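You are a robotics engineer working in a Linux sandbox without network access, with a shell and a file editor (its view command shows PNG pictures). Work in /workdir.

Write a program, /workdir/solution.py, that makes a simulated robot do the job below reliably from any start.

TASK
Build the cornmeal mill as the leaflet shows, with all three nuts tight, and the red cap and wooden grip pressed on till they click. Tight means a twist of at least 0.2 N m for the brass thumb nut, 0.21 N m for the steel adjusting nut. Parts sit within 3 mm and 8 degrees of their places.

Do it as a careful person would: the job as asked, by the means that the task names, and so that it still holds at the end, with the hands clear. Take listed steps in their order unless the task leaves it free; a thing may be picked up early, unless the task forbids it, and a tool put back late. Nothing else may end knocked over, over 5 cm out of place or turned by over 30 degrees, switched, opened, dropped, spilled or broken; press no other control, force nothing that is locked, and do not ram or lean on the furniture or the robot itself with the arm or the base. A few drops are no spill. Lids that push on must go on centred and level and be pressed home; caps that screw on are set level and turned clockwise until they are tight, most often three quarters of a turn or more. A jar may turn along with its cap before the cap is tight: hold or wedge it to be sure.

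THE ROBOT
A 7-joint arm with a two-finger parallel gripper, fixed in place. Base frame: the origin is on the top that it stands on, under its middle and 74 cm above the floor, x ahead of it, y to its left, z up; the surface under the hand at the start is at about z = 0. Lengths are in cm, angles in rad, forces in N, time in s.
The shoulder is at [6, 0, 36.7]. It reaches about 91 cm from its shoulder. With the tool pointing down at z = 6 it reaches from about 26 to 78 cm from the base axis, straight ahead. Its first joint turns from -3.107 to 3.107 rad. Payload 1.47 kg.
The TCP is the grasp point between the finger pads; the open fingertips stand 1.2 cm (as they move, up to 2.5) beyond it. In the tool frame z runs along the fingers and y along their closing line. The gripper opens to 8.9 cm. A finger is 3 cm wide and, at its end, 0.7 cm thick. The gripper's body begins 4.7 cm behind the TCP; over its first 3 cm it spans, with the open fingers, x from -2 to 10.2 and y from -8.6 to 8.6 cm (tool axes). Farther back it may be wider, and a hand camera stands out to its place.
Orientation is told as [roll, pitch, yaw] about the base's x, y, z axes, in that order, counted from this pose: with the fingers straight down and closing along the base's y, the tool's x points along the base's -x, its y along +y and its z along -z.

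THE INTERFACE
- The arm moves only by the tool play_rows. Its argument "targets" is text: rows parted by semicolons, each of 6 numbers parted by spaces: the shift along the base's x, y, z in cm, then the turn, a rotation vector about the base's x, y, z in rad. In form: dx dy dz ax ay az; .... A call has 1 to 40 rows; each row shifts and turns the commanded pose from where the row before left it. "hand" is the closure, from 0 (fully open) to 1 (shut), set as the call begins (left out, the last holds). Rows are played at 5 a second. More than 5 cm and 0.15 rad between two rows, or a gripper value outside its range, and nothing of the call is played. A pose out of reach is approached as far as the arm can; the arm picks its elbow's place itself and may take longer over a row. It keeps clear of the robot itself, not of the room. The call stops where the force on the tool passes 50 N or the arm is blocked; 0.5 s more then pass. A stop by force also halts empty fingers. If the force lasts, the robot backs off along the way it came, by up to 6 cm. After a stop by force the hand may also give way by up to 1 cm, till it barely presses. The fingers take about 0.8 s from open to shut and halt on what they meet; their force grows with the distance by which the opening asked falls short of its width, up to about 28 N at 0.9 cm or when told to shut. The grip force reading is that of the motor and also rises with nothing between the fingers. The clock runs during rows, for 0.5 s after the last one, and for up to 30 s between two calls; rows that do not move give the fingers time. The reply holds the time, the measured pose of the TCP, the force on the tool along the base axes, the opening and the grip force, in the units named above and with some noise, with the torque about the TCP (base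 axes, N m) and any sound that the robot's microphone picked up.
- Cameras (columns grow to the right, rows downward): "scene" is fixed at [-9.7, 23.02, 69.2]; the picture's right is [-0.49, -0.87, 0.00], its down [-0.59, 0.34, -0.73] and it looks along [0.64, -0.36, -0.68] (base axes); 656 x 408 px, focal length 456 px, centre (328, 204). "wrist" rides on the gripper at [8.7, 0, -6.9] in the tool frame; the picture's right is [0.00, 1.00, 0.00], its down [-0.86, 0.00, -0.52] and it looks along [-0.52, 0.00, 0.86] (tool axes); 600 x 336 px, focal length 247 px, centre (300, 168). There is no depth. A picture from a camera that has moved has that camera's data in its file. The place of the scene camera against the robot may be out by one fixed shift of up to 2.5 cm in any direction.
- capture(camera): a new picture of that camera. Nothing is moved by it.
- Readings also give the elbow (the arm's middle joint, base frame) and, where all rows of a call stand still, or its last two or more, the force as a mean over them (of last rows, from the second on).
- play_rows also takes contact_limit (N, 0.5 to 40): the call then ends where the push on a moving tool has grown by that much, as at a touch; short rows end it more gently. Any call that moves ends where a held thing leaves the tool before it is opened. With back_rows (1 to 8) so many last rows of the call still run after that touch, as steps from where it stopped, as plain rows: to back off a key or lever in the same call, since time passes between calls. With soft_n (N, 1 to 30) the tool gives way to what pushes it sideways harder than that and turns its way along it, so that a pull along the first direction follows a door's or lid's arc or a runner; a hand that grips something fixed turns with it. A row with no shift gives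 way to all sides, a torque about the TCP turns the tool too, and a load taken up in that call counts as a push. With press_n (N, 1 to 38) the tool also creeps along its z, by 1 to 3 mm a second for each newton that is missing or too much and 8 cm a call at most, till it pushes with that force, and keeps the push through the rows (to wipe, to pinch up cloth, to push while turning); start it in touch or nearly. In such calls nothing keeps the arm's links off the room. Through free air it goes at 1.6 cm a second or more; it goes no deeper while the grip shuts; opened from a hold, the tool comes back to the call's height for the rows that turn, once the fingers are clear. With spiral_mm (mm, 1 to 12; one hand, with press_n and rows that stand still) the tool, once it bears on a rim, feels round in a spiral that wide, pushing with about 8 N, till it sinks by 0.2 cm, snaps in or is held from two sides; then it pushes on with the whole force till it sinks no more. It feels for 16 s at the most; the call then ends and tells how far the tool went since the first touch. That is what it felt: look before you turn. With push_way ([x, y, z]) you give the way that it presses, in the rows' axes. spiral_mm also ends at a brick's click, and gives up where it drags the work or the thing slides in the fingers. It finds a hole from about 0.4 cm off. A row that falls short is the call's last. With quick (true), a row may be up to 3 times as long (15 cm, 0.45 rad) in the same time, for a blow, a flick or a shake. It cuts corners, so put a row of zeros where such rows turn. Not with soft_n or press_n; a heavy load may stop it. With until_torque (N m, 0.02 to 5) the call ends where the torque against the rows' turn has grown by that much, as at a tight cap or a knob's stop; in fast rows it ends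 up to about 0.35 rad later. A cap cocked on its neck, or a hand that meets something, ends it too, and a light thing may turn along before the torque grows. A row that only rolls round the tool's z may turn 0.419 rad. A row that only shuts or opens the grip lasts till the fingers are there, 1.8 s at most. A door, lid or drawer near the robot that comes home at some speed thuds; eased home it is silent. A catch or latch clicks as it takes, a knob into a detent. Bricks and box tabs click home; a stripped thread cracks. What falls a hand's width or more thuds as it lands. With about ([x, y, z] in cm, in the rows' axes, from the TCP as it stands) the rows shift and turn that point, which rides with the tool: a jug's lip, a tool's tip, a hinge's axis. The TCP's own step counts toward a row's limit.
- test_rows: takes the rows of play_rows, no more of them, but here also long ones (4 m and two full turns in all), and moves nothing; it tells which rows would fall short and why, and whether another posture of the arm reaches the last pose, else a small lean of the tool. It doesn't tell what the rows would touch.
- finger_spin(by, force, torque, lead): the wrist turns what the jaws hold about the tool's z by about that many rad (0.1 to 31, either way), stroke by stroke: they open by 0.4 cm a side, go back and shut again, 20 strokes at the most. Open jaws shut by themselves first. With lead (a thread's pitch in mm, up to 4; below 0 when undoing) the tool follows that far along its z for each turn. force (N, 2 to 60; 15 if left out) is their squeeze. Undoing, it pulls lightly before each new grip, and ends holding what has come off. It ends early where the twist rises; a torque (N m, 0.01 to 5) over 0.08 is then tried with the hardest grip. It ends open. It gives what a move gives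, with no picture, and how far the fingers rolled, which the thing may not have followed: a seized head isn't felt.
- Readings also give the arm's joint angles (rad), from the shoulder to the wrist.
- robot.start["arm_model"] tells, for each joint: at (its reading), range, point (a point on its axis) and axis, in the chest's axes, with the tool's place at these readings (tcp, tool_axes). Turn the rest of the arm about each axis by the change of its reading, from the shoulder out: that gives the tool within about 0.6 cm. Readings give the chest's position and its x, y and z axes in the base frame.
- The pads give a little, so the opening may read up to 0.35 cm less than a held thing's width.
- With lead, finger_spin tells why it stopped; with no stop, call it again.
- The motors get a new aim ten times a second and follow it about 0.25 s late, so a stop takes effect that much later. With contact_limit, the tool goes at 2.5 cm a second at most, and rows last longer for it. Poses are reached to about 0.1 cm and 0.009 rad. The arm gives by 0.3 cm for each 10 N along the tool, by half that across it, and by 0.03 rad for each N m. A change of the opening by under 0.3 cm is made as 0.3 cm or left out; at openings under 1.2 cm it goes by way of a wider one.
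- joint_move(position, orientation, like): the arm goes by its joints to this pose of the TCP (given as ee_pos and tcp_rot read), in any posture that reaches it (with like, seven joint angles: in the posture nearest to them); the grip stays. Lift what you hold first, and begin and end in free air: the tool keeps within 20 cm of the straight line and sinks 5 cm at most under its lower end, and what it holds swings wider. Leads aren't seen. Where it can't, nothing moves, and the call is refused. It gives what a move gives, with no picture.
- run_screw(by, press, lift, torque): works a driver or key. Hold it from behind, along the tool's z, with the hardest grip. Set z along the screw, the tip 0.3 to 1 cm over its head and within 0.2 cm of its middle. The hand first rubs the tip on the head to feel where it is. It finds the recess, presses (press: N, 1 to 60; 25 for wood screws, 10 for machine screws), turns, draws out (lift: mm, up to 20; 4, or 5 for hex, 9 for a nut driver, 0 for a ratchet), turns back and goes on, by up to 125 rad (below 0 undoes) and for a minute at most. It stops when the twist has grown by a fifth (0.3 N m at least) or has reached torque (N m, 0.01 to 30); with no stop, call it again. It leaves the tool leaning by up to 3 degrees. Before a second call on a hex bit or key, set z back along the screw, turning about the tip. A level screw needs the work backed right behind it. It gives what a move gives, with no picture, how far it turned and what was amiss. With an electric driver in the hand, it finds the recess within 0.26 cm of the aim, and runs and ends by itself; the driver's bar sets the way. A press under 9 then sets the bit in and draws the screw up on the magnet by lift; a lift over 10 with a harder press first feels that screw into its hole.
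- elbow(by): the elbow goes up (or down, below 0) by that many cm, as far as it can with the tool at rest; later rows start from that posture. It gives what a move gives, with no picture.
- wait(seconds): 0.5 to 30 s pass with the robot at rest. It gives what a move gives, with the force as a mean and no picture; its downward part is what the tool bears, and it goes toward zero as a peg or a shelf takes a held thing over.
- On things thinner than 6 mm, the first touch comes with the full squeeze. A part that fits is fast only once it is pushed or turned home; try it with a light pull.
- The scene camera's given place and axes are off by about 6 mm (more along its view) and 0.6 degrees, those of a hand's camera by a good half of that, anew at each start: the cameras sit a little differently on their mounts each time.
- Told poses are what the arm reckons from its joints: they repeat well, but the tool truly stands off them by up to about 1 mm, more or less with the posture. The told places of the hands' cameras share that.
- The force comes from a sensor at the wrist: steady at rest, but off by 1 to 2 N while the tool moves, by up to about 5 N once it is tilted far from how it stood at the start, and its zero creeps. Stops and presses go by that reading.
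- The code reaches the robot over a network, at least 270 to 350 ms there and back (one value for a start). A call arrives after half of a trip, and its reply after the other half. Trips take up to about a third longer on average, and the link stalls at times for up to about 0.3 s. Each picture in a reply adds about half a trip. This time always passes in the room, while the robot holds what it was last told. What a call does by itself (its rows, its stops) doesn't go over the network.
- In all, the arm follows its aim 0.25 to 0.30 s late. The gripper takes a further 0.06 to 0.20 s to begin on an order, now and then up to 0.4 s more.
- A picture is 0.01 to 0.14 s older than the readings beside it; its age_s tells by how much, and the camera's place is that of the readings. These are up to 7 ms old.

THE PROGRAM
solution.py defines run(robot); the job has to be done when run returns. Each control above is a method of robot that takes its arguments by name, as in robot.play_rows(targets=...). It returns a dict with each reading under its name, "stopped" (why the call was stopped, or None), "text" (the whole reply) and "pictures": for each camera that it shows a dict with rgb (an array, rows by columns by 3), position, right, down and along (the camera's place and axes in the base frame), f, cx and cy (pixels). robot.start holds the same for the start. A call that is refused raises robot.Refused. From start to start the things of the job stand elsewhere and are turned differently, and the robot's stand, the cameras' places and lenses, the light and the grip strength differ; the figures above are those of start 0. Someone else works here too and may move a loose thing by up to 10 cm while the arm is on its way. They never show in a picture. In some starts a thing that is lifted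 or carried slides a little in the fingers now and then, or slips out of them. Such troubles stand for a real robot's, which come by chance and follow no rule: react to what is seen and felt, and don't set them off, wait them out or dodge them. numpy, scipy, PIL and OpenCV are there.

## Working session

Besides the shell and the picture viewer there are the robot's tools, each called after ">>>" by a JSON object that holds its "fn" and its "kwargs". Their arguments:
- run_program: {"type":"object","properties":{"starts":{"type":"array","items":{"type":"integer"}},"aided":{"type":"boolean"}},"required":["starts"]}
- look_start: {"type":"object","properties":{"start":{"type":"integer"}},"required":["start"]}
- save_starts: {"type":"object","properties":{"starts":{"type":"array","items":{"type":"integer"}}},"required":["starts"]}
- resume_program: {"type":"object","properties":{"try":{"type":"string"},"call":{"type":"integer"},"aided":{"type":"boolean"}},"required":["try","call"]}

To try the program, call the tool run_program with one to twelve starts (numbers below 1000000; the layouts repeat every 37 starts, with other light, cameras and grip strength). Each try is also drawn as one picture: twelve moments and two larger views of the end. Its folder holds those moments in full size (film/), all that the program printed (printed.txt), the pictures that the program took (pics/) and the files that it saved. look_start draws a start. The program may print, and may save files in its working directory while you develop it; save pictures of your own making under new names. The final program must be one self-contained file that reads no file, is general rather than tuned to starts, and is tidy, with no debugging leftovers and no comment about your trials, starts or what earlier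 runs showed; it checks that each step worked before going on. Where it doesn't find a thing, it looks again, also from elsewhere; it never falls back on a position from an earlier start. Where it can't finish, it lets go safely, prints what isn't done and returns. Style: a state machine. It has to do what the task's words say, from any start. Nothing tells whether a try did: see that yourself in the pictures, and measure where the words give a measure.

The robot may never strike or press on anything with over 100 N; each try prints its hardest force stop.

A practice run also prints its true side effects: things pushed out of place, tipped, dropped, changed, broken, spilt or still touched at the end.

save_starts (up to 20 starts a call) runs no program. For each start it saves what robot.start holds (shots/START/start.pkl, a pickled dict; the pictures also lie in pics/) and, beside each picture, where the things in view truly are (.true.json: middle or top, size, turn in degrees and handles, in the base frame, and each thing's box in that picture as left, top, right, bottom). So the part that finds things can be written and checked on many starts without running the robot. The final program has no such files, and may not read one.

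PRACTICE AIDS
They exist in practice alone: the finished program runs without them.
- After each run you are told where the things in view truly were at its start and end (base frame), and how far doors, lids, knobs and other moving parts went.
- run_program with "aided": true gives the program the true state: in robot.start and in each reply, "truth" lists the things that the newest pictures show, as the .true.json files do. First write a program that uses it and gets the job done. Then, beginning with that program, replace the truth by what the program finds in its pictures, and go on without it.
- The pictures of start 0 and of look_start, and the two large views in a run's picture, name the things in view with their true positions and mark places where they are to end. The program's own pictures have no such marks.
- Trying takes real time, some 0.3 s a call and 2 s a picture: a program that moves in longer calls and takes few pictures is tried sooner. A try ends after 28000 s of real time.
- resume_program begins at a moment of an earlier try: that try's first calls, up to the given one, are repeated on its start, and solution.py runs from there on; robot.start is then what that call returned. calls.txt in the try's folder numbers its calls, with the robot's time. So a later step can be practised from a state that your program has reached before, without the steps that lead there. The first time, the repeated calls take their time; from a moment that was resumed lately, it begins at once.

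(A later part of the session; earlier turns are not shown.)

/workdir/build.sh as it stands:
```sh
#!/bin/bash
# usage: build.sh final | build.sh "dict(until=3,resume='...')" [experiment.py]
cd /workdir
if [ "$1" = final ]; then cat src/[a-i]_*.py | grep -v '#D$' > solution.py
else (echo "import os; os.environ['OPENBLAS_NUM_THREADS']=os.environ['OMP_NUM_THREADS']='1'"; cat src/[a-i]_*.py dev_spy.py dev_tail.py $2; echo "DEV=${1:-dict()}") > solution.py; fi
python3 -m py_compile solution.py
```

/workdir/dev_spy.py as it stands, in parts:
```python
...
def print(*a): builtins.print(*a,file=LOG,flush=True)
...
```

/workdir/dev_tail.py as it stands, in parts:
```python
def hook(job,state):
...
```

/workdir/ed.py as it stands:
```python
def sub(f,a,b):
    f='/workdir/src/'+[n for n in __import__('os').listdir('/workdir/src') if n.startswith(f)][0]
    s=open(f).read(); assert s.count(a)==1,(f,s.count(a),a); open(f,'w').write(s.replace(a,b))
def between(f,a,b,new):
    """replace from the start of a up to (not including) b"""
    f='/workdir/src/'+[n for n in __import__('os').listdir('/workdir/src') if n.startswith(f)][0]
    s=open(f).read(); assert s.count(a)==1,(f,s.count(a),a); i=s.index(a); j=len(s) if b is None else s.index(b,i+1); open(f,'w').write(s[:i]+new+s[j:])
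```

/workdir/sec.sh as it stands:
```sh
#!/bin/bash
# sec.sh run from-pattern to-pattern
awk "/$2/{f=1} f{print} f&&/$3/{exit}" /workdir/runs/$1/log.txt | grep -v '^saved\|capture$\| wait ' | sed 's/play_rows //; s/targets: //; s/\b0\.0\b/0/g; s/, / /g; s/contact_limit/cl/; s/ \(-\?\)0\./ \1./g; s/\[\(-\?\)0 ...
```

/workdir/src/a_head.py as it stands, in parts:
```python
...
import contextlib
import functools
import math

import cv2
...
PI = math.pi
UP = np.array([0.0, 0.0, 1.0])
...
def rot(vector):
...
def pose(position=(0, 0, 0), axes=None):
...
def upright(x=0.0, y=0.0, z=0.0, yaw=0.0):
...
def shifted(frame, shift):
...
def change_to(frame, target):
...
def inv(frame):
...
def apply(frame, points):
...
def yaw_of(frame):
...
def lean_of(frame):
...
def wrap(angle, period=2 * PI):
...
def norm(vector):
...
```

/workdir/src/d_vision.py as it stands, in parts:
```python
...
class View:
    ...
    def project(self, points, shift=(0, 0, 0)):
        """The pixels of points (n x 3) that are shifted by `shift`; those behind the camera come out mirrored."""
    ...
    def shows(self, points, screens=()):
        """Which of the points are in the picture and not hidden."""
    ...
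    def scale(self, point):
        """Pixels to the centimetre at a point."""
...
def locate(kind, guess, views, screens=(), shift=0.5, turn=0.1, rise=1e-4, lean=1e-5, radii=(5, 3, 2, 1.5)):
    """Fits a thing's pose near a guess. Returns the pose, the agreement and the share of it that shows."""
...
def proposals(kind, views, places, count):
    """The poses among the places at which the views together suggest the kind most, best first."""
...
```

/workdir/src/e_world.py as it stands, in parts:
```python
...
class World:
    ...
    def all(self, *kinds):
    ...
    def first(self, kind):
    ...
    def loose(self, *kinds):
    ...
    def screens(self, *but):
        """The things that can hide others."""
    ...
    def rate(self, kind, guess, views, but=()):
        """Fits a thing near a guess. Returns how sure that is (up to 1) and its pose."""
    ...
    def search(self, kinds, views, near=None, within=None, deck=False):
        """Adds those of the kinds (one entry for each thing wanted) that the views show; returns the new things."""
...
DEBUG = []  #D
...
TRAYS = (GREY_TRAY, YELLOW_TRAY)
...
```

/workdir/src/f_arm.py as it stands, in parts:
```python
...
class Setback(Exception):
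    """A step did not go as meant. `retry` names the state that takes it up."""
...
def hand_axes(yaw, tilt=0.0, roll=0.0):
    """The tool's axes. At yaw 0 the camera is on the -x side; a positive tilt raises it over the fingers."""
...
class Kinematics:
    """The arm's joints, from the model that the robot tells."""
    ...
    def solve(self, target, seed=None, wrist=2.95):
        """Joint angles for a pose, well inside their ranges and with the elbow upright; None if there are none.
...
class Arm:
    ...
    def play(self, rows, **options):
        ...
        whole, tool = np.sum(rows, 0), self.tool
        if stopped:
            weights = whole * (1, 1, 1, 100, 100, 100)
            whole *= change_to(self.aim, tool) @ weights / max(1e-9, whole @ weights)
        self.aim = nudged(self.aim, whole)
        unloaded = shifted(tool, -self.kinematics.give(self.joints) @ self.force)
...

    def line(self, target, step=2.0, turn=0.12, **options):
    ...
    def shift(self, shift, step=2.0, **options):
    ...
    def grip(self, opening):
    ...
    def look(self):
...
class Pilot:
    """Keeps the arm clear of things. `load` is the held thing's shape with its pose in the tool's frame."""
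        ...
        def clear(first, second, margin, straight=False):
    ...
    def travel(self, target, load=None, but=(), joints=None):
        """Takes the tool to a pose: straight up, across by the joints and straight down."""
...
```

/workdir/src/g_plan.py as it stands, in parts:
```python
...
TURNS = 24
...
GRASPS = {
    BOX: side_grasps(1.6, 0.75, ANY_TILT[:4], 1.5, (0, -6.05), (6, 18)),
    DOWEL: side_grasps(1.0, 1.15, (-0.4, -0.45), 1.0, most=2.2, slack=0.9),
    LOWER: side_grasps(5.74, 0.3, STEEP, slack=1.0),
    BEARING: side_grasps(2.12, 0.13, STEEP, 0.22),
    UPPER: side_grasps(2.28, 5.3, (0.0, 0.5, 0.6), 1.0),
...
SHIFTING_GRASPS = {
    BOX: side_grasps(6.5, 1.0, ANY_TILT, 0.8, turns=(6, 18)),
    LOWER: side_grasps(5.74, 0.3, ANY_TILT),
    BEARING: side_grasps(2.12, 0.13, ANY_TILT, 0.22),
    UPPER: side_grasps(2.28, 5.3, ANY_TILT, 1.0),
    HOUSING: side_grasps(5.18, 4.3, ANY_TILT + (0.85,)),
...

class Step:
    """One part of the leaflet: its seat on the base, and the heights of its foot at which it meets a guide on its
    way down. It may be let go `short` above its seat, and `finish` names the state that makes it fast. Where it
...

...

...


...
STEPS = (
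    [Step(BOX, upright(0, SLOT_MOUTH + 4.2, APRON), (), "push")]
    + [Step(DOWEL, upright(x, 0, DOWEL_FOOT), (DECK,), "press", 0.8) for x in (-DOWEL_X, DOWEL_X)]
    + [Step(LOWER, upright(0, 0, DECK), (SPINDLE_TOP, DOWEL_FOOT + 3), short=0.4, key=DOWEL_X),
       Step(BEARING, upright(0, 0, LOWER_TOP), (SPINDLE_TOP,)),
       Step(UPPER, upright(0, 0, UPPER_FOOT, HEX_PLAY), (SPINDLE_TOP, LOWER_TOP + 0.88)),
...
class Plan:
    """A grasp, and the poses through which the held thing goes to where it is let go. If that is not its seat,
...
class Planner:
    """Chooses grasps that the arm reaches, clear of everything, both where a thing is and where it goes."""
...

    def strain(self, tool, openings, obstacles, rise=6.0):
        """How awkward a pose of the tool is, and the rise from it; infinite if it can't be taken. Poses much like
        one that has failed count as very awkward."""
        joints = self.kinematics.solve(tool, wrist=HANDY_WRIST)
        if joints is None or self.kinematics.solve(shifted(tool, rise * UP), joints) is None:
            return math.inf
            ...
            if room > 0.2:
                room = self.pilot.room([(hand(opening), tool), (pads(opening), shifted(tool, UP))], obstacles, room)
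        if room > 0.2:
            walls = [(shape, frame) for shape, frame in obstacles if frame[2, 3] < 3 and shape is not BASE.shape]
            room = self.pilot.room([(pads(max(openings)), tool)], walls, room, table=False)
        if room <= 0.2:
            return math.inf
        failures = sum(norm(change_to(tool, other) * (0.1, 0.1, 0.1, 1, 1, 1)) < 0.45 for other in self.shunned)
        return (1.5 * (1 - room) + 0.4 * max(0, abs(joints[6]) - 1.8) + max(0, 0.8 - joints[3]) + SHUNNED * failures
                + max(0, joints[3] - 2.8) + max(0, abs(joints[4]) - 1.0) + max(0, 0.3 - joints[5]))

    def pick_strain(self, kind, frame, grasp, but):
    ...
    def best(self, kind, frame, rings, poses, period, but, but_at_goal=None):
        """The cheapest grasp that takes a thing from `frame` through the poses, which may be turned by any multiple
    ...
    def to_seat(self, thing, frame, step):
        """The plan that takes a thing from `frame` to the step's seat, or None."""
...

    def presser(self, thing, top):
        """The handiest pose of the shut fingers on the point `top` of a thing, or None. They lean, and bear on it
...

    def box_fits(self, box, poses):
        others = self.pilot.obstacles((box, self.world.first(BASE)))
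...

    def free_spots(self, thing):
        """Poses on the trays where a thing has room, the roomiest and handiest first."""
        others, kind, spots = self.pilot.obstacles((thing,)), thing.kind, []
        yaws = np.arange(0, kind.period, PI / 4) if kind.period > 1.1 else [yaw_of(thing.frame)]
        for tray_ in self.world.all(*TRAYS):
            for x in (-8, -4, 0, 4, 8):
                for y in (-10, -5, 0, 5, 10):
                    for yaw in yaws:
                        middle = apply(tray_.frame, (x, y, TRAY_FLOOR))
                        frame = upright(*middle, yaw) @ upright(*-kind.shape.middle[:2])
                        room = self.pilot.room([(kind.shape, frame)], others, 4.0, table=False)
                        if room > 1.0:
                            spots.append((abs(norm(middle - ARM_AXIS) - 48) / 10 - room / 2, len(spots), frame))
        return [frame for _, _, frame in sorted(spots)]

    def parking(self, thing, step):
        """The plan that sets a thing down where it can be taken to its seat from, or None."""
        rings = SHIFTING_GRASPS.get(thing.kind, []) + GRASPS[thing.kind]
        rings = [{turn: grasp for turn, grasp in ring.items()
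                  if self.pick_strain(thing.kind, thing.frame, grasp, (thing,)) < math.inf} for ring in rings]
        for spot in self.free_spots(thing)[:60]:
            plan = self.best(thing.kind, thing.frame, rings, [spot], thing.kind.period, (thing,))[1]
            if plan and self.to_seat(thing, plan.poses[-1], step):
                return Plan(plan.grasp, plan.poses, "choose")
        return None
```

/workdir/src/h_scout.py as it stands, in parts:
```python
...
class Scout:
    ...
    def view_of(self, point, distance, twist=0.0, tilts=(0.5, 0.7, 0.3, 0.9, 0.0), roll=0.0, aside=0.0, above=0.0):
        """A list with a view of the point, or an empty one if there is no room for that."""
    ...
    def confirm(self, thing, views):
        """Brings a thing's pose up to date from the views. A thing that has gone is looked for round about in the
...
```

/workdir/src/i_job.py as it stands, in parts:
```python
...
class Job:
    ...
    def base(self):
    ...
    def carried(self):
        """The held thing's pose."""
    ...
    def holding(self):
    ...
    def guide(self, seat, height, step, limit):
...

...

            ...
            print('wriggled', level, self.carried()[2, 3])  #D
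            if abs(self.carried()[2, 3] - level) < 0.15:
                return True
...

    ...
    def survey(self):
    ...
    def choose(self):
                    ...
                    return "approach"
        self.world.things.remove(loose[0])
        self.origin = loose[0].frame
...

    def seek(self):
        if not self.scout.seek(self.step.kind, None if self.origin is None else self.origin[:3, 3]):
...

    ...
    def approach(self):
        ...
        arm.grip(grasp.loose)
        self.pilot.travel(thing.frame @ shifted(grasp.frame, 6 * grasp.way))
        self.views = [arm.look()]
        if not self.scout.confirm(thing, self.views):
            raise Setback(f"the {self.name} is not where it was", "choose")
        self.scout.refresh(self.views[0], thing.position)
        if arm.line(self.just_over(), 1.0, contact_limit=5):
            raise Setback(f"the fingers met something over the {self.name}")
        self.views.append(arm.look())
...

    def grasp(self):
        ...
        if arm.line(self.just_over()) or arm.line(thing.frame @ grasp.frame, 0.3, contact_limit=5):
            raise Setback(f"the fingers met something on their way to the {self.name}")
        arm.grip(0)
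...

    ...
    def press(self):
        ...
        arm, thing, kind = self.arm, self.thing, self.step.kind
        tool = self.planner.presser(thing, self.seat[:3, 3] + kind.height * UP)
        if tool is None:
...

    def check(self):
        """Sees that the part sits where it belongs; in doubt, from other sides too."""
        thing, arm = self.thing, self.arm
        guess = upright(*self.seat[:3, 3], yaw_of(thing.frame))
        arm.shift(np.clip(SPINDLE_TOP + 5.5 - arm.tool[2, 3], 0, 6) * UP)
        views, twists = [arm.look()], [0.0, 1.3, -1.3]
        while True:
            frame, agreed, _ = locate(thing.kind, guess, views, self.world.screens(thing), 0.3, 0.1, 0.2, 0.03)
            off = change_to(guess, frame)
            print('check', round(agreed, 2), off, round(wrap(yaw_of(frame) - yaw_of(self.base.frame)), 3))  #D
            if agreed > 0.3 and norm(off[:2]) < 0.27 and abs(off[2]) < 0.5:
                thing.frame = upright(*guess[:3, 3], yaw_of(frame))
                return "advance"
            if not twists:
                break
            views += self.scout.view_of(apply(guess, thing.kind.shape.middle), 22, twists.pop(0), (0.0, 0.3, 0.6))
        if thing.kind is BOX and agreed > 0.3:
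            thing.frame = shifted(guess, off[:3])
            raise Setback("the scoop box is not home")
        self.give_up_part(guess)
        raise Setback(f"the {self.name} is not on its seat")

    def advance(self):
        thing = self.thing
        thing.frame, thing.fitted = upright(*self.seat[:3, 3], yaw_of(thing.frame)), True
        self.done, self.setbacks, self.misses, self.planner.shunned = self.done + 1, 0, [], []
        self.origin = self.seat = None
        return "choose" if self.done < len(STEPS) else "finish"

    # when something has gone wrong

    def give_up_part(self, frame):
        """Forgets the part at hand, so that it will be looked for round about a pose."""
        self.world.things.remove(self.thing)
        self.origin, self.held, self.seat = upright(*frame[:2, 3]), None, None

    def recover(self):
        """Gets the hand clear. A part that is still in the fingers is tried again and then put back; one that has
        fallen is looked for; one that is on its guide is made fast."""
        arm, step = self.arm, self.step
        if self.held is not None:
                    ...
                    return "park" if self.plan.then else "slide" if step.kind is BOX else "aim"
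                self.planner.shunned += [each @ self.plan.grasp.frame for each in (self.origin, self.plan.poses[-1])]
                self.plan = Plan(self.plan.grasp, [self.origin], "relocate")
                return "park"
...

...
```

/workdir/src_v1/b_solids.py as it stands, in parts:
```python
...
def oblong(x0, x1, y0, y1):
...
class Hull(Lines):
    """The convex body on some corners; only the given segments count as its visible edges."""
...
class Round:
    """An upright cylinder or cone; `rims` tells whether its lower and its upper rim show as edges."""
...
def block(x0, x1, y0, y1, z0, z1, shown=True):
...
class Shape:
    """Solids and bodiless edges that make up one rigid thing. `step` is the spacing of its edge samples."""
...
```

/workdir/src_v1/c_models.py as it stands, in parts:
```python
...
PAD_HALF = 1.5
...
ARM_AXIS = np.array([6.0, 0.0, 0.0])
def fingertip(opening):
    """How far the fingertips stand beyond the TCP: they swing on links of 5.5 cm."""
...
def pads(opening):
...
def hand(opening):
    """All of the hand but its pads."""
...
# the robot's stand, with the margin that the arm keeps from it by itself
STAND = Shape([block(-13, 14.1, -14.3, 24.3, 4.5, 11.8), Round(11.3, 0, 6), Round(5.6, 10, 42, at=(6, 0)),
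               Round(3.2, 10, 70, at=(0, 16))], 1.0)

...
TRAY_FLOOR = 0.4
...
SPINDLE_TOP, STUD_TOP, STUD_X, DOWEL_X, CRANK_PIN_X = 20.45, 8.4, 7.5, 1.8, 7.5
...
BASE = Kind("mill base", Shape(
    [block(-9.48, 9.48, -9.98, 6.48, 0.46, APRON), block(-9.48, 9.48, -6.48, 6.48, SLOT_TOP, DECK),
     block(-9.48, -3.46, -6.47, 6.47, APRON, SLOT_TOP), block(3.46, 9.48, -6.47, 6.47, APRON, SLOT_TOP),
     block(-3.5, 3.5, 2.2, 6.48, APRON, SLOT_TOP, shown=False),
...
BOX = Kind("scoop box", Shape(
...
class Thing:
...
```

```bash
cd /workdir; export OMP_NUM_THREADS=1 OPENBLAS_NUM_THREADS=1; cat > e1.py <<'E'
exec(open('ed.py').read())
between('g','    def presser(self','    def box_fits','''    def presser(self, thing, tops, leans):
        """The handiest pose of the shut fingers on the first of the points `tops` that they can also take on the
        others, or None. Each of the `leans` is a tilt and the place on the fingertips that bears."""
        obstacles, heading = self.pilot.obstacles((thing,)), yaw_of(self.world.first(BASE).frame)
        least, chosen = math.inf, None
        for tilt, offset in leans:
            for turn in range(TURNS):
                if 2 * abs(tilt) < least:
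                    axes = hand_axes(heading + 2 * PI * turn / TURNS, tilt)
                    tools = [pose(top - axes @ (offset, 0, fingertip(0)), axes) for top in tops]
                    cost = 2 * abs(tilt) + max(self.strain(tool, (0.0,), obstacles, 3.0) for tool in tools)
                    if cost < least:
                        least, chosen = cost, tools[0]
        return chosen

''')
between('g','    def free_spots(self',None,'''    def free_spots(self, thing):
        """Poses on the trays, some way apart, where a thing has room; the roomiest and handiest first."""
        others, kind, spots, chosen = self.pilot.obstacles((thing,)), thing.kind, [], []
        for tray_ in self.world.all(*TRAYS):
            turns = np.arange(0, kind.period, PI / 4) + yaw_of(tray_.frame)
            for x, y in itertools.product(range(-10, 11, 2), range(-12, 13, 2)):
                for yaw in turns if kind.period > 1.1 else [yaw_of(thing.frame)]:
                    middle = apply(tray_.frame, (x, y, TRAY_FLOOR))
                    frame = upright(*middle, yaw) @ upright(*-kind.shape.middle[:2])
                    room = self.pilot.room([(kind.shape, frame)], others, 4.0, table=False)
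                    if room > 0.7:
                        spots.append((abs(norm(middle - ARM_AXIS) - 48) / 10 - room / 2, len(spots), frame))
        for _, _, frame in sorted(spots):
            if len(chosen) < 60 and all(norm(change_to(frame, other) * (1, 1, 1, 9, 9, 9)) > 3.5 for other in chosen):
                chosen.append(frame)
        return chosen

    def takeable(self, thing, frame):
        """The rings of those grasps by which a thing can be taken from `frame` to be set down elsewhere."""
        rings = [{turn: grasp for turn, grasp in ring.items()
                  if self.pick_strain(thing.kind, frame, grasp, (thing,)) < math.inf}
                 for ring in SHIFTING_GRASPS.get(thing.kind, []) + GRASPS[thing.kind]]
        return [ring for ring in rings if ring]

    def parking(self, thing, step):
        """The plan that sets a thing down where it can be taken to its seat from, or None."""
        rings = self.takeable(thing, thing.frame)
        for spot in self.free_spots(thing) if rings else []:
            plan = self.best(thing.kind, thing.frame, rings, [spot], thing.kind.period, (thing,))[1]
            if plan and self.to_seat(thing, plan.poses[-1], step):
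                return Plan(plan.grasp, plan.poses, "choose")
        return None

    def dragging(self, thing):
        """A pose of the shut fingers on a low thing, and the way by which they can drag it into the open; or None."""
        others, shape, ways = self.pilot.obstacles((thing,)), thing.kind.shape, []
        top = apply(thing.frame, (0, 0, thing.kind.probes[0, 2]))
        for distance, turn in itertools.product((3.0, 6.0), range(TURNS)):
            way = rot((0, 0, 2 * PI * turn / TURNS))[:, 0] * distance
            rooms = [self.pilot.room([(shape, shifted(thing.frame, share * way))], others, table=False)
                     for share in np.linspace(0, 1, 7)]
            if min(rooms) > min(0.3, rooms[0] - 0.05) and rooms[-1] > 0.7:
                ways.append((0.1 * distance - rooms[-1], len(ways), way))
        for _, _, way in sorted(ways)[:12] if top[2] < 2.5 else []:
            tool = self.presser(thing, (top, top + way), DRAGGING_LEANS)
            if tool is not None and self.takeable(thing, shifted(thing.frame, way)):
                return tool, way
        return None


''')
sub('g','''class Step:
''','''PRESSING_LEANS = ((0.0, 0.0), (0.12, 0.9), (0.12, 1.2), (0.18, 1.2), (0.25, 1.2), (-0.35, -1.2))
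DRAGGING_LEANS = [(tilt, -math.copysign(PAD_HALF, tilt)) for tilt in (0.25, -0.25, 0.5, -0.45, 0.7, -0.6, 0.9)]


class Step:
''')
sub('g','''}


PRESSING''','''}
PRESSING''')
sub('a','import functools\n','import functools\nimport itertools\n')
sub('i',"self.planner.presser(thing, self.seat[:3, 3] + kind.height * UP)","self.planner.presser(thing, [self.seat[:3, 3] + kind.height * UP], PRESSING_LEANS)")
between('i','        self.world.things.remove(loose[0])','    def seek(self)','''        self.thing, self.origin = loose[0], loose[0].frame
        return "drag"

    def drag(self):
        """Drags a part that can't be taken into the open, with the shut fingers on its top."""
        arm, thing = self.arm, self.thing
        tool, way = self.planner.dragging(thing) or (None, None)
        if tool is None:
            self.give_up_part(thing.frame)
            raise Setback(f"the {self.name} can't be reached", "seek")
        arm.grip(0)
        self.pilot.travel(shifted(tool, 3 * UP))
        if self.scout.confirm(thing, [arm.look()]) and arm.line(shifted(tool, -0.5 * UP), 0.15, contact_limit=3):
            arm.shift(way, 0.2, press_n=4, push_way=[0, 0, -1])
            thing.frame = shifted(thing.frame, way)
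            arm.shift(5 * UP, 0.5)
            self.scout.confirm(thing, [arm.look()])
        raise Setback(f"the {self.name} was out of reach", "choose")

''')
sub('f','''        if stopped:
            weights = whole * (1, 1, 1, 100, 100, 100)
            whole *= change_to(self.aim, tool) @ weights / max(1e-9, whole @ weights)
''','''        for part in (slice(0, 3), slice(3, 6)) if stopped else ():
            got = change_to(self.aim, tool)[part] @ whole[part] / max(1e-12, whole[part] @ whole[part])
            whole[part] *= np.clip(got, -0.5, 1.2)
''')
sub('i',"            if abs(self.carried()[2, 3] - level) < 0.15:","            if (self.carried()[2, 3] - level) * np.sign(way) < 0.15:")
E
python3 e1.py; cat > d1.py <<'E'
from vt import *
W,D=loadw('010_start18'); K=Kinematics(D['start']); P=Planner(Pilot(None,K,W))
b=W.first(SPACER); t0=time.time(); r=P.dragging(b); print(r, time.time()-t0)
S,W,K,P=loads('038_start0/st_98')
b=Thing(BOX,upright(34.498,-.925,.4,-.7738)); W.things.append(b)
t0=time.time(); p=P.parking(b,STEPS[0]); print(p and p.poses,time.time()-t0)
E
python3 d1.py; cat > x2.py <<'E'
def experiment(job):
    job.survey(); job.done=11
    hook(job,'choose')
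    job.thing=job.world.first(SPACER)
    try: job.drag()
    except Setback as e: print(e)
    print(job.world.first(SPACER).position)
E
./build.sh "dict()" x2.py
```

```text
None 32.76409912109375
[array([[-0.697, -0.718,  0.   , 37.144],
       [ 0.718, -0.697,  0.   ,  2.333],
       [ 0.   ,  0.   ,  1.   ,  0.4  ],
       [ 0.   ,  0.   ,  0.   ,  1.   ]])] 1.3226585388183594
```

>>> {"fn": "run_program", "kwargs": {"starts": [18], "aided": true}}

```text
start 18: the program ran to its end; ended at 91 s after 53 calls; force stops 0; side effects: none; picture: runs/039_start18/film.png
truly, at the start (base frame, cm): cornmeal mill base middle [45.4, 34.2, 10.3], turned 166.0 degrees; meal scoop box middle [24.9, 26.0, 1.8], turned -2.0 degrees; steel dowel middle [15.6, 45.2, 2.2], turned -2.0 degrees; lower grinding burr middle [10.9, 37.3, 1.3], turned -2.0 degrees; bronze bearing middle [18.4, 37.1, 0.9], turned -2.0 degrees; upper grinding burr middle [25.7, 42.4, 4.7], turned -2.0 degrees; green burr housing middle [69.5, 44.0, 3.3], turned 0.0 degrees; cream hopper middle [77.2, 33.5, 2.5], turned 0.0 degrees; green crank middle [68.8, 13.8, 1.8], turned 130.0 degrees; black spacer middle [14.7, 20.4, 0.9], turned -25.0 degrees; brass thumb nut middle [10.2, 29.8, 1.3], turned -2.0 degrees; brass thumb nut middle [17.2, 29.7, 1.3], turned -2.0 degrees; steel adjusting nut middle [21.3, 12.6, 0.7], turned 153.0 degrees; red spindle cap middle [63.0, 26.5, 1.3], turned 0.0 degrees; wooden crank grip middle [64.0, 34.0, 2.8], turned 0.0 degrees
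truly, at the end (base frame, cm): cornmeal mill base middle [45.4, 34.2, 10.3], turned 166.0 degrees; meal scoop box middle [24.9, 26.0, 1.8], turned -2.0 degrees; steel dowel middle [10.6, 45.3, 2.2], turned -2.0 degrees; steel dowel middle [15.6, 45.2, 2.2], turned -2.0 degrees; lower grinding burr middle [10.9, 37.3, 1.3], turned -2.0 degrees; bronze bearing middle [18.4, 37.1, 0.9], turned -2.0 degrees; upper grinding burr middle [25.7, 42.4, 4.7], turned -2.0 degrees; green burr housing middle [69.5, 44.0, 3.3], turned 0.0 degrees; cream hopper middle [77.2, 33.5, 2.5], turned 0.0 degrees; green crank middle [68.8, 13.8, 1.8], turned 130.0 degrees; black spacer middle [14.7, 20.4, 0.9], turned -25.0 degrees; brass thumb nut middle [10.2, 29.8, 1.3], turned -2.0 degrees; brass thumb nut middle [17.2, 29.7, 1.3], turned -2.0 degrees; steel adjusting nut middle [21.3, 12.6, 0.7], turned 153.0 degrees; red spindle cap middle [63.0, 26.5, 1.3], turned 0.0 degrees; wooden crank grip middle [64.0, 34.0, 2.8], turned 0.0 degrees
```

```bash
cd /workdir; W=230 ./sec.sh 039_start18 '#53 ' 'cpu [0-9]*$' | tail -22
```

```text
(no output)
```

```bash
cd /workdir; export OMP_NUM_THREADS=1 OPENBLAS_NUM_THREADS=1; cat > d1.py <<'E'
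from vt import *
S,W,K,P=loads('039_start18/st_52'); self=P
thing=W.first(SPACER); print(thing.position)
others, shape, ways = self.pilot.obstacles((thing,)), thing.kind.shape, []
top = apply(thing.frame, (0, 0, thing.kind.probes[0, 2]))
t0=time.time();tool=self.presser(thing,(top,),DRAGGING_LEANS); print(tool,time.time()-t0)
for distance, turn in itertools.product((3.0, 6.0), range(0,TURNS,1)):
    way = rot((0, 0, 2 * PI * turn / TURNS))[:, 0] * distance
    rooms = [self.pilot.room([(shape, shifted(thing.frame, share * way))], others, table=False) for share in np.linspace(0, 1, 7)]
    if min(rooms)>-.2: print(way,np.round(rooms,2),len(self.takeable(thing, shifted(thing.frame, way))))
E
ls runs/039_start18/; python3 d1.py
```

```text
calls.txt
film
film.png
log.txt
pics
printed.txt
solution.py
st_53.pkl
survey.pklTraceback (most recent call last):
  File "/workdir/d1.py", line 2, in <module>
    S,W,K,P=loads('039_start18/st_52'); self=P
            ~~~~~^^^^^^^^^^^^^^^^^^^^^
  File "/workdir/vt.py", line 38, in loads
    S=pickle.load(open('runs/'+path+'.pkl','rb')); W=World()
                  ~~~~^^^^^^^^^^^^^^^^^^^^^^^^^^
FileNotFoundError: [Errno 2] No such file or directory: 'runs/039_start18/st_52.pkl'
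```

```bash
cd /workdir; export OMP_NUM_THREADS=1 OPENBLAS_NUM_THREADS=1; sed -i 's/st_52/st_53/' d1.py; python3 d1.py
```

```text
Traceback (most recent call last):
  File "/workdir/d1.py", line 3, in <module>
    thing=W.first(SPACER); print(thing.position)
                                 ^^^^^^^^^^^^^^
AttributeError: 'NoneType' object has no attribute 'position'
```

```bash
cd /workdir; export OMP_NUM_THREADS=1 OPENBLAS_NUM_THREADS=1; grep -v '^  #' runs/039_start18/log.txt | head; cat > d2.py <<'E'
from vt import *
W,D=loadw('039_start18'); V=loadv(D); print([t.kind.name for t in W.things])
T=[t for t in D['truth'] if 'spacer' in t['name']][0]; F=tframe(T)
for i,v in enumerate(V):
    sh=v.shows(apply(F,SPACER.outline[0]),W.screens()).mean()
    if sh>0: print(i,sh,v.scale(F[:3,3]),W.rate(SPACER,F,[v])[0],v.project(F[None,:3,3]))
vs=V[:4]+V[-4:]; print(W.rate(SPACER,F,vs)[0]); DEBUG.clear(); print(W.search([SPACER],vs),DEBUG)
ims=[]
for v in V:
    if v.shows(apply(F,SPACER.outline[0]),W.screens()).mean()>0.2:
        u=v.project(F[None,:3,3])[0].astype(int); x0=np.clip(u[0]-50,0,500); y0=np.clip(u[1]-40,0,256)
        ims.append(draw(v,[(SPACER.shape,F)],3,(x0,y0,x0+100,y0+80)))
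cv2.imwrite('v.png',np.hstack(ims[:5]))
E
python3 d2.py
```

```text
saved 53 cpu 20
the spacer can't be reached
Traceback (most recent call last):
  File "solution.py", line 2112, in run
    if 'experiment' in globals(): experiment(job)
                                  ~~~~~~~~~~^^^^^
  File "solution.py", line 2125, in experiment
    print(job.world.first(SPACER).position)
          ^^^^^^^^^^^^^^^^^^^^^^^^^^^^^^^^
AttributeError: 'NoneType' object has no attribute 'position'
['mill base', 'leaflet', 'yellow tray', 'grey tray', 'bearing', 'wooden grip', 'hopper', 'thumb nut', 'lower burr', 'thumb nut', 'adjusting nut', 'housing', 'red cap', 'crank', 'scoop box', 'dowel rack', 'upper burr', 'dowel', 'dowel']
0 1.0 5.225370405495821 0.6832499706052726 [[282.989 168.318]]
3 1.0 4.675453738510501 0.6304391811423088 [[206.625 223.524]]
4 1.0 8.278686465966443 0.7259744639949044 [[538.337  25.612]]
5 1.0 5.518492760769872 0.611539174070633 [[505.763 174.539]]
6 1.0 5.175264785569953 0.6361367032420386 [[317.934 311.338]]
8 1.0 6.4352125007671965 0.6608181145228849 [[106.24  238.069]]
13 1.0 8.12687304685966 0.7467987463336732 [[246.598 233.016]]
0.7331684803740175
[<vt.Thing object at 0x7f95e2b45b30>] [('spacer', 0.73, [14.7, 20.4], 0, True), ('spacer', 0.3, [12.4, 37.6], 0, False), ('spacer', 0.16, [9.0, 37.8], 0, False), ('spacer', 0.0, [71.0, 11.3], 0, False)]
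```

View /workdir/v.png

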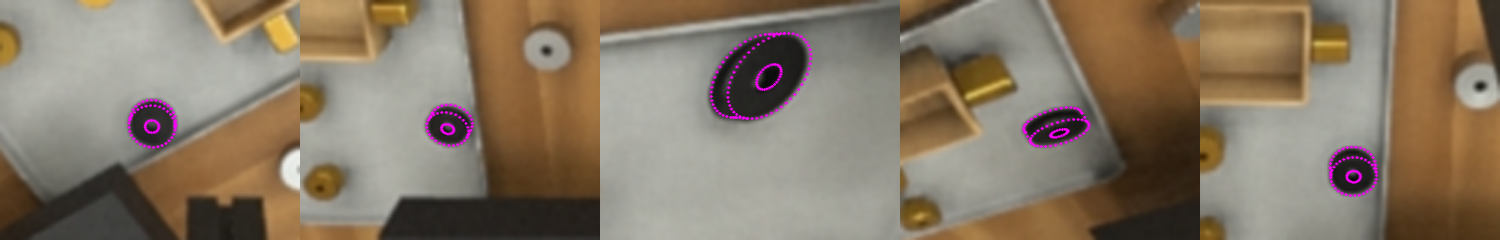

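```bash
cd /workdir; export OMP_NUM_THREADS=1 OPENBLAS_NUM_THREADS=1; sed -i 's/^thing=W.first(SPACER)/W.things=[t for t in W.things if t.kind not in (BOX,THUMB_NUT)]+[Thing(SPACER,upright(14.72,20.42,.4))]; thing=W.first(SPACER)/' d1.py; python3 d1.py
```

```text
[14.72 20.42  0.4 ]
None 1.3174192905426025
[3. 0. 0.] [0.13 0.15 0.16 0.17 0.19 0.2  0.21] 0
[2.898 0.776 0.   ] [0.13 0.28 0.42 0.56 0.7  0.84 0.99] 0
[2.598 1.5   0.   ] [0.13 0.39 0.66 0.92 1.18 1.44 1.7 ] 1
[2.121 2.121 0.   ] [0.13 0.5  0.86 1.22 1.58 1.95 2.31] 6
[1.5   2.598 0.   ] [0.13 0.57 1.01 1.45 1.89 2.33 2.77] 6
[0.776 2.898 0.   ] [0.13 0.62 1.11 1.59 2.08 2.56 3.  ] 6
[0. 3. 0.] [0.13 0.63 1.13 1.63 2.13 2.63 3.  ] 4
[-0.776  2.898  0.   ] [0.13 0.61 1.09 1.57 2.05 2.53 3.  ] 0
[-1.5    2.598  0.   ] [0.13 0.56 0.99 1.41 1.84 2.26 2.69] 0
[-2.121  2.121  0.   ] [0.13 0.48 0.82 1.16 1.51 1.85 2.2 ] 0
[-2.598  1.5    0.   ] [0.13 0.37 0.61 0.85 1.09 1.32 1.56] 0
[-2.898  0.776  0.   ] [0.13 0.25 0.37 0.48 0.6  0.72 0.83] 0
[-3.  0.  0.] [0.13 0.12 0.11 0.09 0.08 0.07 0.05] 0
[6. 0. 0.] [0.13 0.16 0.19 0.21 0.24 0.27 0.29] 0
[5.796 1.553 0.   ] [0.13 0.42 0.7  0.99 1.27 1.56 1.84] 6
[5.196 3.    0.   ] [0.13 0.66 1.18 1.7  2.23 2.75 3.  ] 7
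[4.243 4.243 0.   ] [0.13 0.86 1.58 2.31 3.   3.   3.  ] 7
[3.    5.196 0.   ] [0.13 1.01 1.89 2.77 3.   3.   3.  ] 6
[1.553 5.796 0.   ] [0.13 1.11 2.08 3.   3.   3.   3.  ] 6
[0. 6. 0.] [0.13 1.13 2.13 3.   3.   3.   3.  ] 6
[-1.553  5.796  0.   ] [0.13 1.09 2.05 3.   3.   3.   3.  ] 3
[-3.     5.196  0.   ] [0.13 0.99 1.84 2.69 3.   3.   3.  ] 0
[-4.243  4.243  0.   ] [0.13 0.82 1.51 2.2  2.88 3.   2.49] 0
[-5.196  3.     0.   ] [0.13 0.61 1.09 1.56 2.04 2.45 1.57] 0
[-5.796  1.553  0.   ] [0.13 0.37 0.6  0.83 1.06 1.3  1.01] 0
[-6.  0.  0.] [ 0.13  0.11  0.08  0.05  0.03 -0.   -0.03] 0
```

```bash
cd /workdir; export OMP_NUM_THREADS=1 OPENBLAS_NUM_THREADS=1; cat > d1.py <<'E'
from vt import *
S,W,K,P=loads('039_start18/st_53'); self=P
W.things=[t for t in W.things if t.kind not in (BOX,THUMB_NUT)]+[Thing(SPACER,upright(14.72,20.42,.4))]; b=W.first(SPACER)
names=[t.kind.name for t in W.things if t is not b]+['stand','wall']; obs=P.pilot.obstacles((b,))
top = apply(b.frame, (0, 0, .85))
for tilt,offset in DRAGGING_LEANS+[(1.1,-1.5)]:
    out=[]
    for turn in list(range(-4,5))+list(range(9,16)):
        axes = hand_axes(2 * PI * turn / TURNS, tilt); tool=pose(top - axes @ (offset, 0, fingertip(0)), axes); q=K.solve(tool)
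        r=[(round(P.pilot.room([(hand(0.),tool),(pads(0.),tool)],[o],table=False),1),n) for n,o in zip(names,obs)]
        st=P.strain(tool,(0.,),obs,3.)
        out.append('      ---    ' if q is None else '%4.1f%s %3.1f %s '%(min(r)[0],min(r)[1][0],abs(q[6]),'*' if st<9 else ' ')+'')
    print('%5.2f'%tilt,''.join(out))
E
python3 d1.py
```

```text
 0.25 -3.5s 2.8   -3.3s 2.9         ---    -2.2s 1.8   -1.3s 2.2   -1.7s 2.3   -2.2s 2.4   -2.5s 2.6   -2.8s 2.7   -3.6s 2.1   -3.5s 1.8         ---    -2.3s 2.9   -2.5s 2.8   -3.0s 2.2         ---    
-0.25 -3.6s 0.3   -3.6s 0.2   -3.5s 0.1   -3.1s 0.1   -3.6s 0.2   -3.6s 0.3   -3.6s 1.0         ---    -3.6s 2.7   -3.3s 0.2   -2.8s 0.1   -2.2s 0.1   -1.3s 0.2   -1.7s 0.2   -2.2s 0.2   -2.5s 0.1   
 0.50       ---          ---          ---    -0.6s 2.2   -0.2s 2.4   -0.6s 2.5   -0.9s 2.6   -1.2s 2.7   -1.8s 2.8   -3.6s 2.3   -3.6s 2.2         ---          ---          ---          ---    -3.6s 2.2   
-0.45 -3.6s 0.2   -3.6s 0.2   -3.6s 0.1   -3.6s 0.1   -3.6s 0.0   -3.6s 0.0   -3.6s 0.0   -3.6s 1.0   -3.6s 2.4   -2.6s 0.0   -1.8s 0.1   -0.8s 0.1   -0.5s 0.2   -0.8s 0.2   -1.1s 0.1   -1.5s 0.1   
 0.70       ---          ---    -0.2s 2.2   -0.0s 2.3   -0.3s 2.4   -0.4s 2.5   -0.2s 2.6   -0.5s 2.7   -0.9s 2.8   -3.6s 2.4   -3.6s 2.3   -3.6s 2.2         ---          ---    -3.6s 2.8   -3.6s 2.6   
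-0.60 -3.6s 0.2   -3.6s 0.2   -3.6s 0.1   -3.6s 0.0   -3.6s 0.0   -3.6s 0.1   -3.6s 0.1   -3.6s 0.1         ---    -1.9s 0.0   -0.7s 0.0   -0.3s 0.1   -0.3s 0.2   -0.3s 0.2   -0.5s 0.1   -0.8s 0.1   
 0.90 -1.9s 2.9         ---          ---    -0.1s 2.4   -0.1s 2.5   -0.1s 2.6   -0.2s 2.6   -0.2s 2.7   -0.4s 2.7   -3.6s 2.5   -3.6s 2.4         ---          ---    -3.6s 2.9   -3.6s 2.7   -3.6s 2.5   
 1.10 -1.3s 2.9         ---          ---     0.1s 2.4    0.2s 2.5    0.1s 2.6    0.0s 2.6   -0.0s 2.7   -0.0s 2.7   -3.5s 2.5   -3.5s 2.4         ---          ---    -3.6s 2.9   -3.6s 2.7   -3.6s 2.4   
```

```bash
cd /workdir; export OMP_NUM_THREADS=1 OPENBLAS_NUM_THREADS=1; cat > e1.py <<'E'
exec(open('ed.py').read())
sub('c','''STAND = Shape([block(-13, 14.1, -14.3, 24.3, 4.5, 11.8), Round(11.3, 0, 6), Round(5.6, 10, 42, at=(6, 0)),
               Round(3.2, 10, 70, at=(0, 16))], 1.0)''','''STAND = Shape([Hull([(*corner, z) for inset, z in ((1.1, 4.5), (0, 5.6), (0, 10.7), (1.1, 11.8))
                     for corner in oblong(-13, 14.1 - inset, -14.3 + inset, 24.3 - inset)]),
               Round(11.3, 0, 6), Round(5.6, 10, 42, at=(6, 0)), Round(3.2, 10, 70, at=(0, 16))], 1.0)''')
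E
python3 e1.py; python3 d1.py | tail -4 | cut -c1-140; sed -i 's/top = apply(b.frame, (0, 0, .85))/top = apply(b.frame, (0.5, 0, .85))/' d1.py;  python3 d1.py | tail -6
```

```text
 0.70       ---          ---    -0.0s 2.2    0.1s 2.3    0.3s 2.4    0.2s 2.5   -0.0s 2.6   -0.5s 2.7   -0.9s 2.8   -3.6s 2.4   -3.6s 2.3   
-0.60 -3.6s 0.2   -3.6s 0.2   -3.6s 0.1   -3.6s 0.0   -3.6s 0.0   -3.6s 0.1   -3.6s 0.1   -3.6s 0.1         ---    -1.9s 0.0   -0.7s 0.0   -
 0.90 -1.9s 2.9         ---          ---     0.5s 2.4    0.5g 2.5    0.5s 2.6    0.4s 2.6    0.3s 2.7   -0.4s 2.7   -3.6s 2.5   -3.6s 2.4   
 1.10 -1.3s 2.9         ---          ---     0.5g 2.4    0.5g 2.5    0.6g 2.6    0.5s 2.6    0.6s 2.7    0.3s 2.7   -3.5s 2.5   -3.5s 2.4   
 0.50       ---          ---          ---    -0.1s 2.2    0.1s 2.4   -0.1s 2.5   -0.4s 2.6   -1.1s 2.7   -1.8s 2.8   -3.6s 2.3   -3.6s 2.2         ---          ---          ---          ---    -3.6s 2.2   
-0.45 -3.6s 0.2   -3.6s 0.2   -3.6s 0.1   -3.6s 0.1   -3.5s 0.0   -3.5s 0.0   -3.6s 0.0   -3.6s 1.0   -3.6s 2.4   -2.2s 0.0   -1.4s 0.1   -0.3s 0.1   -0.1s 0.2   -0.3s 0.2   -0.7s 0.1   -1.4s 0.1   
 0.70       ---          ---     0.5s 2.2    0.5g 2.3    0.7g 2.5    0.5s 2.6    0.4s 2.6   -0.1s 2.7   -0.8s 2.8   -3.6s 2.4   -3.6s 2.3   -3.6s 2.2         ---          ---    -3.6s 2.8   -3.6s 2.6   
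-0.60 -3.6s 0.2   -3.6s 0.2   -3.6s 0.1   -3.6s 0.0   -3.6s 0.0   -3.6s 0.1   -3.6s 0.1         ---          ---    -1.5s 0.0   -0.2s 0.1    0.3s 0.1    0.4s 0.2    0.3s 0.2    0.0s 0.1   -0.6s 0.1   
 0.90 -1.4s 2.9         ---     0.5g 2.3    0.5g 2.4    0.6g 2.5    0.7g 2.6    0.6g 2.6    0.6g 2.7   -0.1s 2.8   -3.6s 2.5   -3.6s 2.4         ---          ---    -3.6s 2.9   -3.6s 2.7   -3.6s 2.5   
 1.10 -0.8s 2.9         ---          ---     0.6g 2.4 *  0.5g 2.5 *  0.6g 2.6 *  0.7g 2.6    0.8g 2.7 *  0.5s 2.7   -3.5s 2.5   -3.5s 2.4         ---          ---    -3.6s 2.9   -3.6s 2.7   -3.6s 2.4   
```

```bash
cd /workdir; export OMP_NUM_THREADS=1 OPENBLAS_NUM_THREADS=1; cat > e1.py <<'E'
exec(open('ed.py').read())
sub('g','''    def strain(self, tool, openings, obstacles, rise=6.0):
        """How awkward a pose of the tool is, and the rise from it; infinite if it can't be taken. Poses much like
        one that has failed count as very awkward."""''','''    def strain(self, tool, openings, obstacles, rise=6.0, way=UP):
        """How awkward a pose of the tool is, and the rise from it along `way`; infinite if it can't be taken. Poses
        much like one that has failed count as very awkward."""''')
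sub('g',"solve(shifted(tool, rise * UP), joints)","solve(shifted(tool, rise * way), joints)")
sub('g',"(pads(opening), shifted(tool, UP))]","(pads(opening), shifted(tool, way))]")
sub('g',"max(self.strain(tool, (0.0,), obstacles, 3.0) for tool in tools)","max(self.strain(tool, (0.0,), obstacles, 3.0, -axes[:, 2]) for tool in tools)")
between('g','    def dragging(self',None,'''    def dragging(self, thing):
        """A pose of the shut fingers on a low thing, and the way by which they can drag it into the open; or None."""
        others, shape, ways = self.pilot.obstacles((thing,)), thing.kind.shape, []
        for distance, turn in itertools.product((3.0, 6.0), range(0, TURNS, 2)):
            way = rot((0, 0, 2 * PI * turn / TURNS))[:, 0] * distance
            rooms = [self.pilot.room([(shape, shifted(thing.frame, share * way))], others, table=False)
                     for share in np.linspace(0, 1, 7)]
            if min(rooms) > min(0.3, rooms[0] - 0.05) and rooms[-1] > 0.7:
                ways.append((0.1 * distance - rooms[-1], len(ways), way))
        for _, _, way in sorted(ways) if thing.kind.probes[0, 2] < 2 else []:
            top = apply(thing.frame, (0, 0, thing.kind.probes[0, 2])) + 0.5 * way / norm(way)
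            tool = self.presser(thing, (top, top + way), DRAGGING_LEANS)
            if tool is not None and self.takeable(thing, shifted(thing.frame, way)):
                return tool, way
        return None


''')
between('i','        self.pilot.travel(shifted(tool, 3 * UP))\n        if self.scout.confirm','        raise Setback(f"the {self.name} was out','''        self.pilot.travel(shifted(tool, -7 * tool[:3, 2]))
        if self.scout.confirm(thing, [arm.look()]):
            arm.line(shifted(tool, -0.6 * tool[:3, 2]), 0.45, contact_limit=4)
            if arm.line(shifted(tool, -0.4 * UP), 0.08, contact_limit=3):
                arm.shift(way, 0.2, press_n=4, push_way=[0, 0, -1])
                thing.frame = shifted(thing.frame, way)
            arm.shift(0.4 * UP)
            arm.shift(-7 * tool[:3, 2])
            self.scout.confirm(thing, [arm.look()])
''')
E
python3 e1.py; cat > d1.py <<'E'
from vt import *
S,W,K,P=loads('039_start18/st_53'); self=P
W.things=W.things+[Thing(SPACER,upright(14.72,20.42,.4))]; b=W.first(SPACER)
t0=time.time(); r=P.dragging(b); print(r, time.time()-t0)
E
python3 d1.py; cat > x2.py <<'E'
def experiment(job):
    job.world.things.append(Thing(SPACER,upright(14.72,20.42,.4)))
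    job.thing=job.world.first(SPACER)
    try: job.drag()
    except Setback as e: print(e)
    print(job.world.first(SPACER).position)
E
./build.sh "dict(resume='/workdir/runs/039_start18/st_53.pkl')" x2.py
```

```text
(array([[-0.622, -0.01 , -0.783, 15.688],
       [-0.006,  1.   , -0.008, 20.929],
       [ 0.783,  0.   , -0.622,  3.933],
       [ 0.   ,  0.   ,  0.   ,  1.   ]]), array([0., 3., 0.])) 4.141280651092529
```

>>> {"fn": "resume_program", "kwargs": {"try": "039_start18", "call": 53, "aided": true}}

```text
start 18: the program ran to its end; ended at 120 s after 14 calls; force stops 0; side effects: none; picture: runs/040_start18/film.png
truly, at the start (base frame, cm): cornmeal mill base middle [45.4, 34.2, 10.3], turned 166.0 degrees; meal scoop box middle [24.9, 26.0, 1.8], turned -2.0 degrees; steel dowel middle [15.6, 45.2, 2.2], turned -2.0 degrees; lower grinding burr middle [10.9, 37.3, 1.3], turned -2.0 degrees; bronze bearing middle [18.4, 37.1, 0.9], turned -2.0 degrees; upper grinding burr middle [25.7, 42.4, 4.7], turned -2.0 degrees; green burr housing middle [69.5, 44.0, 3.3], turned 0.0 degrees; cream hopper middle [77.2, 33.5, 2.5], turned 0.0 degrees; green crank middle [68.8, 13.8, 1.8], turned 130.0 degrees; black spacer middle [14.7, 20.4, 0.9], turned -25.0 degrees; brass thumb nut middle [10.2, 29.8, 1.3], turned -2.0 degrees; brass thumb nut middle [17.2, 29.7, 1.3], turned -2.0 degrees; steel adjusting nut middle [21.3, 12.6, 0.7], turned 153.0 degrees; red spindle cap middle [63.0, 26.5, 1.3], turned 0.0 degrees; wooden crank grip middle [64.0, 34.0, 2.8], turned 0.0 degrees
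truly, at the end (base frame, cm): cornmeal mill base middle [45.4, 34.2, 10.3], turned 166.0 degrees; meal scoop box middle [24.9, 26.0, 1.8], turned -2.0 degrees; steel dowel middle [10.6, 45.3, 2.2], turned -2.0 degrees; steel dowel middle [15.6, 45.2, 2.2], turned -2.0 degrees; lower grinding burr middle [10.9, 37.3, 1.3], turned -2.0 degrees; bronze bearing middle [18.4, 37.1, 0.9], turned -2.0 degrees; upper grinding burr middle [25.8, 42.4, 4.7], turned -2.0 degrees; green burr housing middle [69.5, 44.0, 3.3], turned 0.0 degrees; cream hopper middle [77.2, 33.5, 2.5], turned 0.0 degrees; green crank middle [68.8, 13.8, 1.8], turned 130.0 degrees; black spacer middle [14.8, 23.3, 0.9], turned -25.0 degrees; brass thumb nut middle [10.2, 29.9, 1.3], turned -2.0 degrees; brass thumb nut middle [17.2, 29.7, 1.3], turned -2.0 degrees; steel adjusting nut middle [21.3, 12.6, 0.7], turned 153.0 degrees; red spindle cap middle [63.0, 26.5, 1.3], turned 0.0 degrees; wooden crank grip middle [64.0, 34.0, 2.8], turned 0.0 degrees
```

```bash
cd /workdir; W=250 ./sec.sh 040_start18 '#' 'cpu [0-9]*$' | tail -22
```

```text
 #55 t98.5 {(4 [0 0 0]) hand: 1.0} -> [20.23 26.79 19.87] [0 .504 -1.33] F [.5 -.5 .2] M [.05 .06 .03] o 0 22.6 
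 #56 t100.5 joint_move {like: [.59 -.03 .14 2.72 .43 .74 -2.09]} -> [23.39 21.62 13.19] [-.196 .314 -.716] F [.2 0 .4] M [.01 .01 0] o 0 22.7 [.634 -.028 .098 2.721 .428 .737 -2.087] 
 #57 t102.3 joint_move {like: [-.07 .49 .62 2.4 .2 1.13 -2.7]} -> [21.21 21.01 11.27] [-.003 .899 .007] F [.2 .3 -.1] M [-.03 .02 .03] o 0 22.6 [-.084 .494 .637 2.395 .194 1.126 -2.691] 
 #58 t103.6 {(2 [-0 -0 -3.0])} -> [21.17 20.98 8.27] [-.004 .899 .006] F [0 .5 .1] M [-.05 -.02 .05] o 0 22.5 
confirm spacer .75 [.01 .009 . ] -0
 #61 t109.5 {(15 [-5.013 -.049 -3.978]) cl: 4} -> [16.19 21.03 4.17] [-.005 .897 .005] F [.1 0 .2] M [.01 -.01 .01] o 0 22.4 
 #62 t111.8 {(12 [-.47 -.005 -.773]) cl: 3} -> [16.05 20.99 3.98] [-.003 .897 .005] F [.1 .1 .5] M [-.01 0 .03] o 0 21.9 row 7: touch || spacer[14.8 20.4 .8] y-25 t0 z0.4
 #63 t115.7 {(15 [0 3.0 0]) press_n: 4 } -> [16.06 23.91 3.97] [-.007 .899 .005] F [-.1 -1.8 4.5] M [-.05 .04 .03] o 0 21.7 || burr[25.8 42.4 4.7] y-2 t0 z0.4; spacer[14.8 23.3 .8] y-25 t0 z0.4; nut[10.2 29.9 1.3] y-2 t0 z0.4
 #64 t116.7 {(1 [0 0 .4])} -> [16.0 23.99 4.3] [-.004 .897 .007] F [.1 .1 .1] M [0 .01 .01] o 0 22.5 || spacer[14.8 23.3 .9] y-25 t0 z0.4
 #65 t118.4 {(4 [5.483 .053 4.351])} -> [21.56 23.99 8.69] [-.003 .895 .005] F [.1 0 .1] M [0 0 .01] o 0 23.2 
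confirm spacer .78 [ .029 -.071 . ] -0
the spacer was out of reach
[14.759 23.359 .4 ]
cpu 5
```

```bash
cd /workdir; export OMP_NUM_THREADS=1 OPENBLAS_NUM_THREADS=1; cat > e1.py <<'E'
exec(open('ed.py').read())
sub('g','''            room = self.pilot.room([(pads(max(openings)), tool)], walls, room, table=False)
''','''            room = self.pilot.room([(pads(max(openings)), tool)], walls, room, table=False)
        if room > 0.2:
            risen = [(part(max(openings)), shifted(tool, up * way)) for part in (pads, hand) for up in (2, 4, 6)]
            room = self.pilot.room(risen, [(STAND, np.eye(4))], room, table=False)
''')
between('i','    def check(self)','    def advance(self)','''    def check(self):
        """Sees that the part sits where it belongs; in doubt, from other sides too. Where the pictures show it neither
        there nor near by, what was felt as it went on stands."""
        thing, arm, kind = self.thing, self.arm, self.thing.kind
        place, screens = self.seat[:3, 3], self.world.screens(thing)
        arm.shift(np.clip(SPINDLE_TOP + 5.5 - arm.tool[2, 3], 0, 6) * UP)
        views, twists = [arm.look()], [0.0, 1.3, -1.3]
        while True:
            guesses = [upright(*place, yaw_of(thing.frame))] + proposals(kind, views, place[None], int(kind is CRANK))
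            frame, agreed, _ = max((locate(kind, guess, views, screens, 0.3, 0.1, 0.2, 0.05) for guess in guesses),
                                   key=lambda found: found[1])
            off, turn = frame[:3, 3] - place, wrap(yaw_of(frame) - yaw_of(self.base.frame))
            print('check', round(agreed, 2), off, round(turn, 3), round(lean_of(frame), 3))  #D
            if agreed > 0.3 and norm(off[:2]) < 0.27 and abs(off[2]) < 0.5:
                thing.frame = upright(*place, yaw_of(frame))
                if kind is CRANK and abs(turn) > 0.035 and self.setbacks < 4:
                    raise Setback("the crank is not in line", "retake")
                return "advance"
            if not twists:
                break
            views += self.scout.view_of(place + kind.height / 2 * UP, 22, twists.pop(0), (0.0, 0.3, 0.6))
        if kind is BOX and agreed > 0.3:
            thing.frame = shifted(thing.frame, frame[:3, 3] - thing.position)
            raise Setback("the scoop box is not home")
        if self.world.search([kind], views, place, 25, deck=True):
            self.give_up_part(self.seat)
            raise Setback(f"the {self.name} is not on its seat")
        return "advance"

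    def retake(self):
        """Takes hold of the crank where it sits, so as to turn it."""
        arm, grasp = self.arm, self.plan.grasp
        tool = self.thing.frame @ grasp.frame
        self.pilot.travel(shifted(tool, 4 * UP))
        if arm.line(tool, 0.3, contact_limit=5):
            raise Setback("the fingers met something on their way to the crank")
        arm.grip(0)
        self.held = inv(grasp.frame)
        return "align" if self.holding() else "release"

''')
sub('i','''            raise Setback(f"the fingers met something over the {self.name}")''','''            self.shun(thing.frame)
            raise Setback(f"the fingers met something over the {self.name}")''')
sub('i','''            raise Setback(f"the fingers met something on their way to the {self.name}")''','''            self.shun(thing.frame)
            raise Setback(f"the fingers met something on their way to the {self.name}")''')
sub('i','''                self.planner.shunned += [each @ self.plan.grasp.frame for each in (self.origin, self.plan.poses[-1])]
''','''                self.shun(self.origin, self.plan.poses[-1])
''')
sub('i','''    def give_up_part(self, frame):''','''    def shun(self, *frames):
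        """Has the planner keep from the present grasp on the part in these poses."""
        self.planner.shunned += [frame @ self.plan.grasp.frame for frame in frames]

    def give_up_part(self, frame):''')
sub('i','''        self.pilot.travel(thing.frame @ shifted(grasp.frame, 6 * grasp.way))
''','''        try:
            self.pilot.travel(thing.frame @ shifted(grasp.frame, 6 * grasp.way))
        except Setback:
            self.shun(thing.frame)
            raise
''')
E
python3 e1.py; ./build.sh "dict(resume='/workdir/runs/038_start5/st_677.pkl',until=11)"; ls runs/038_start5/st_6[6-9]*
```

```text
runs/038_start5/st_668.pkl
runs/038_start5/st_677.pkl
```

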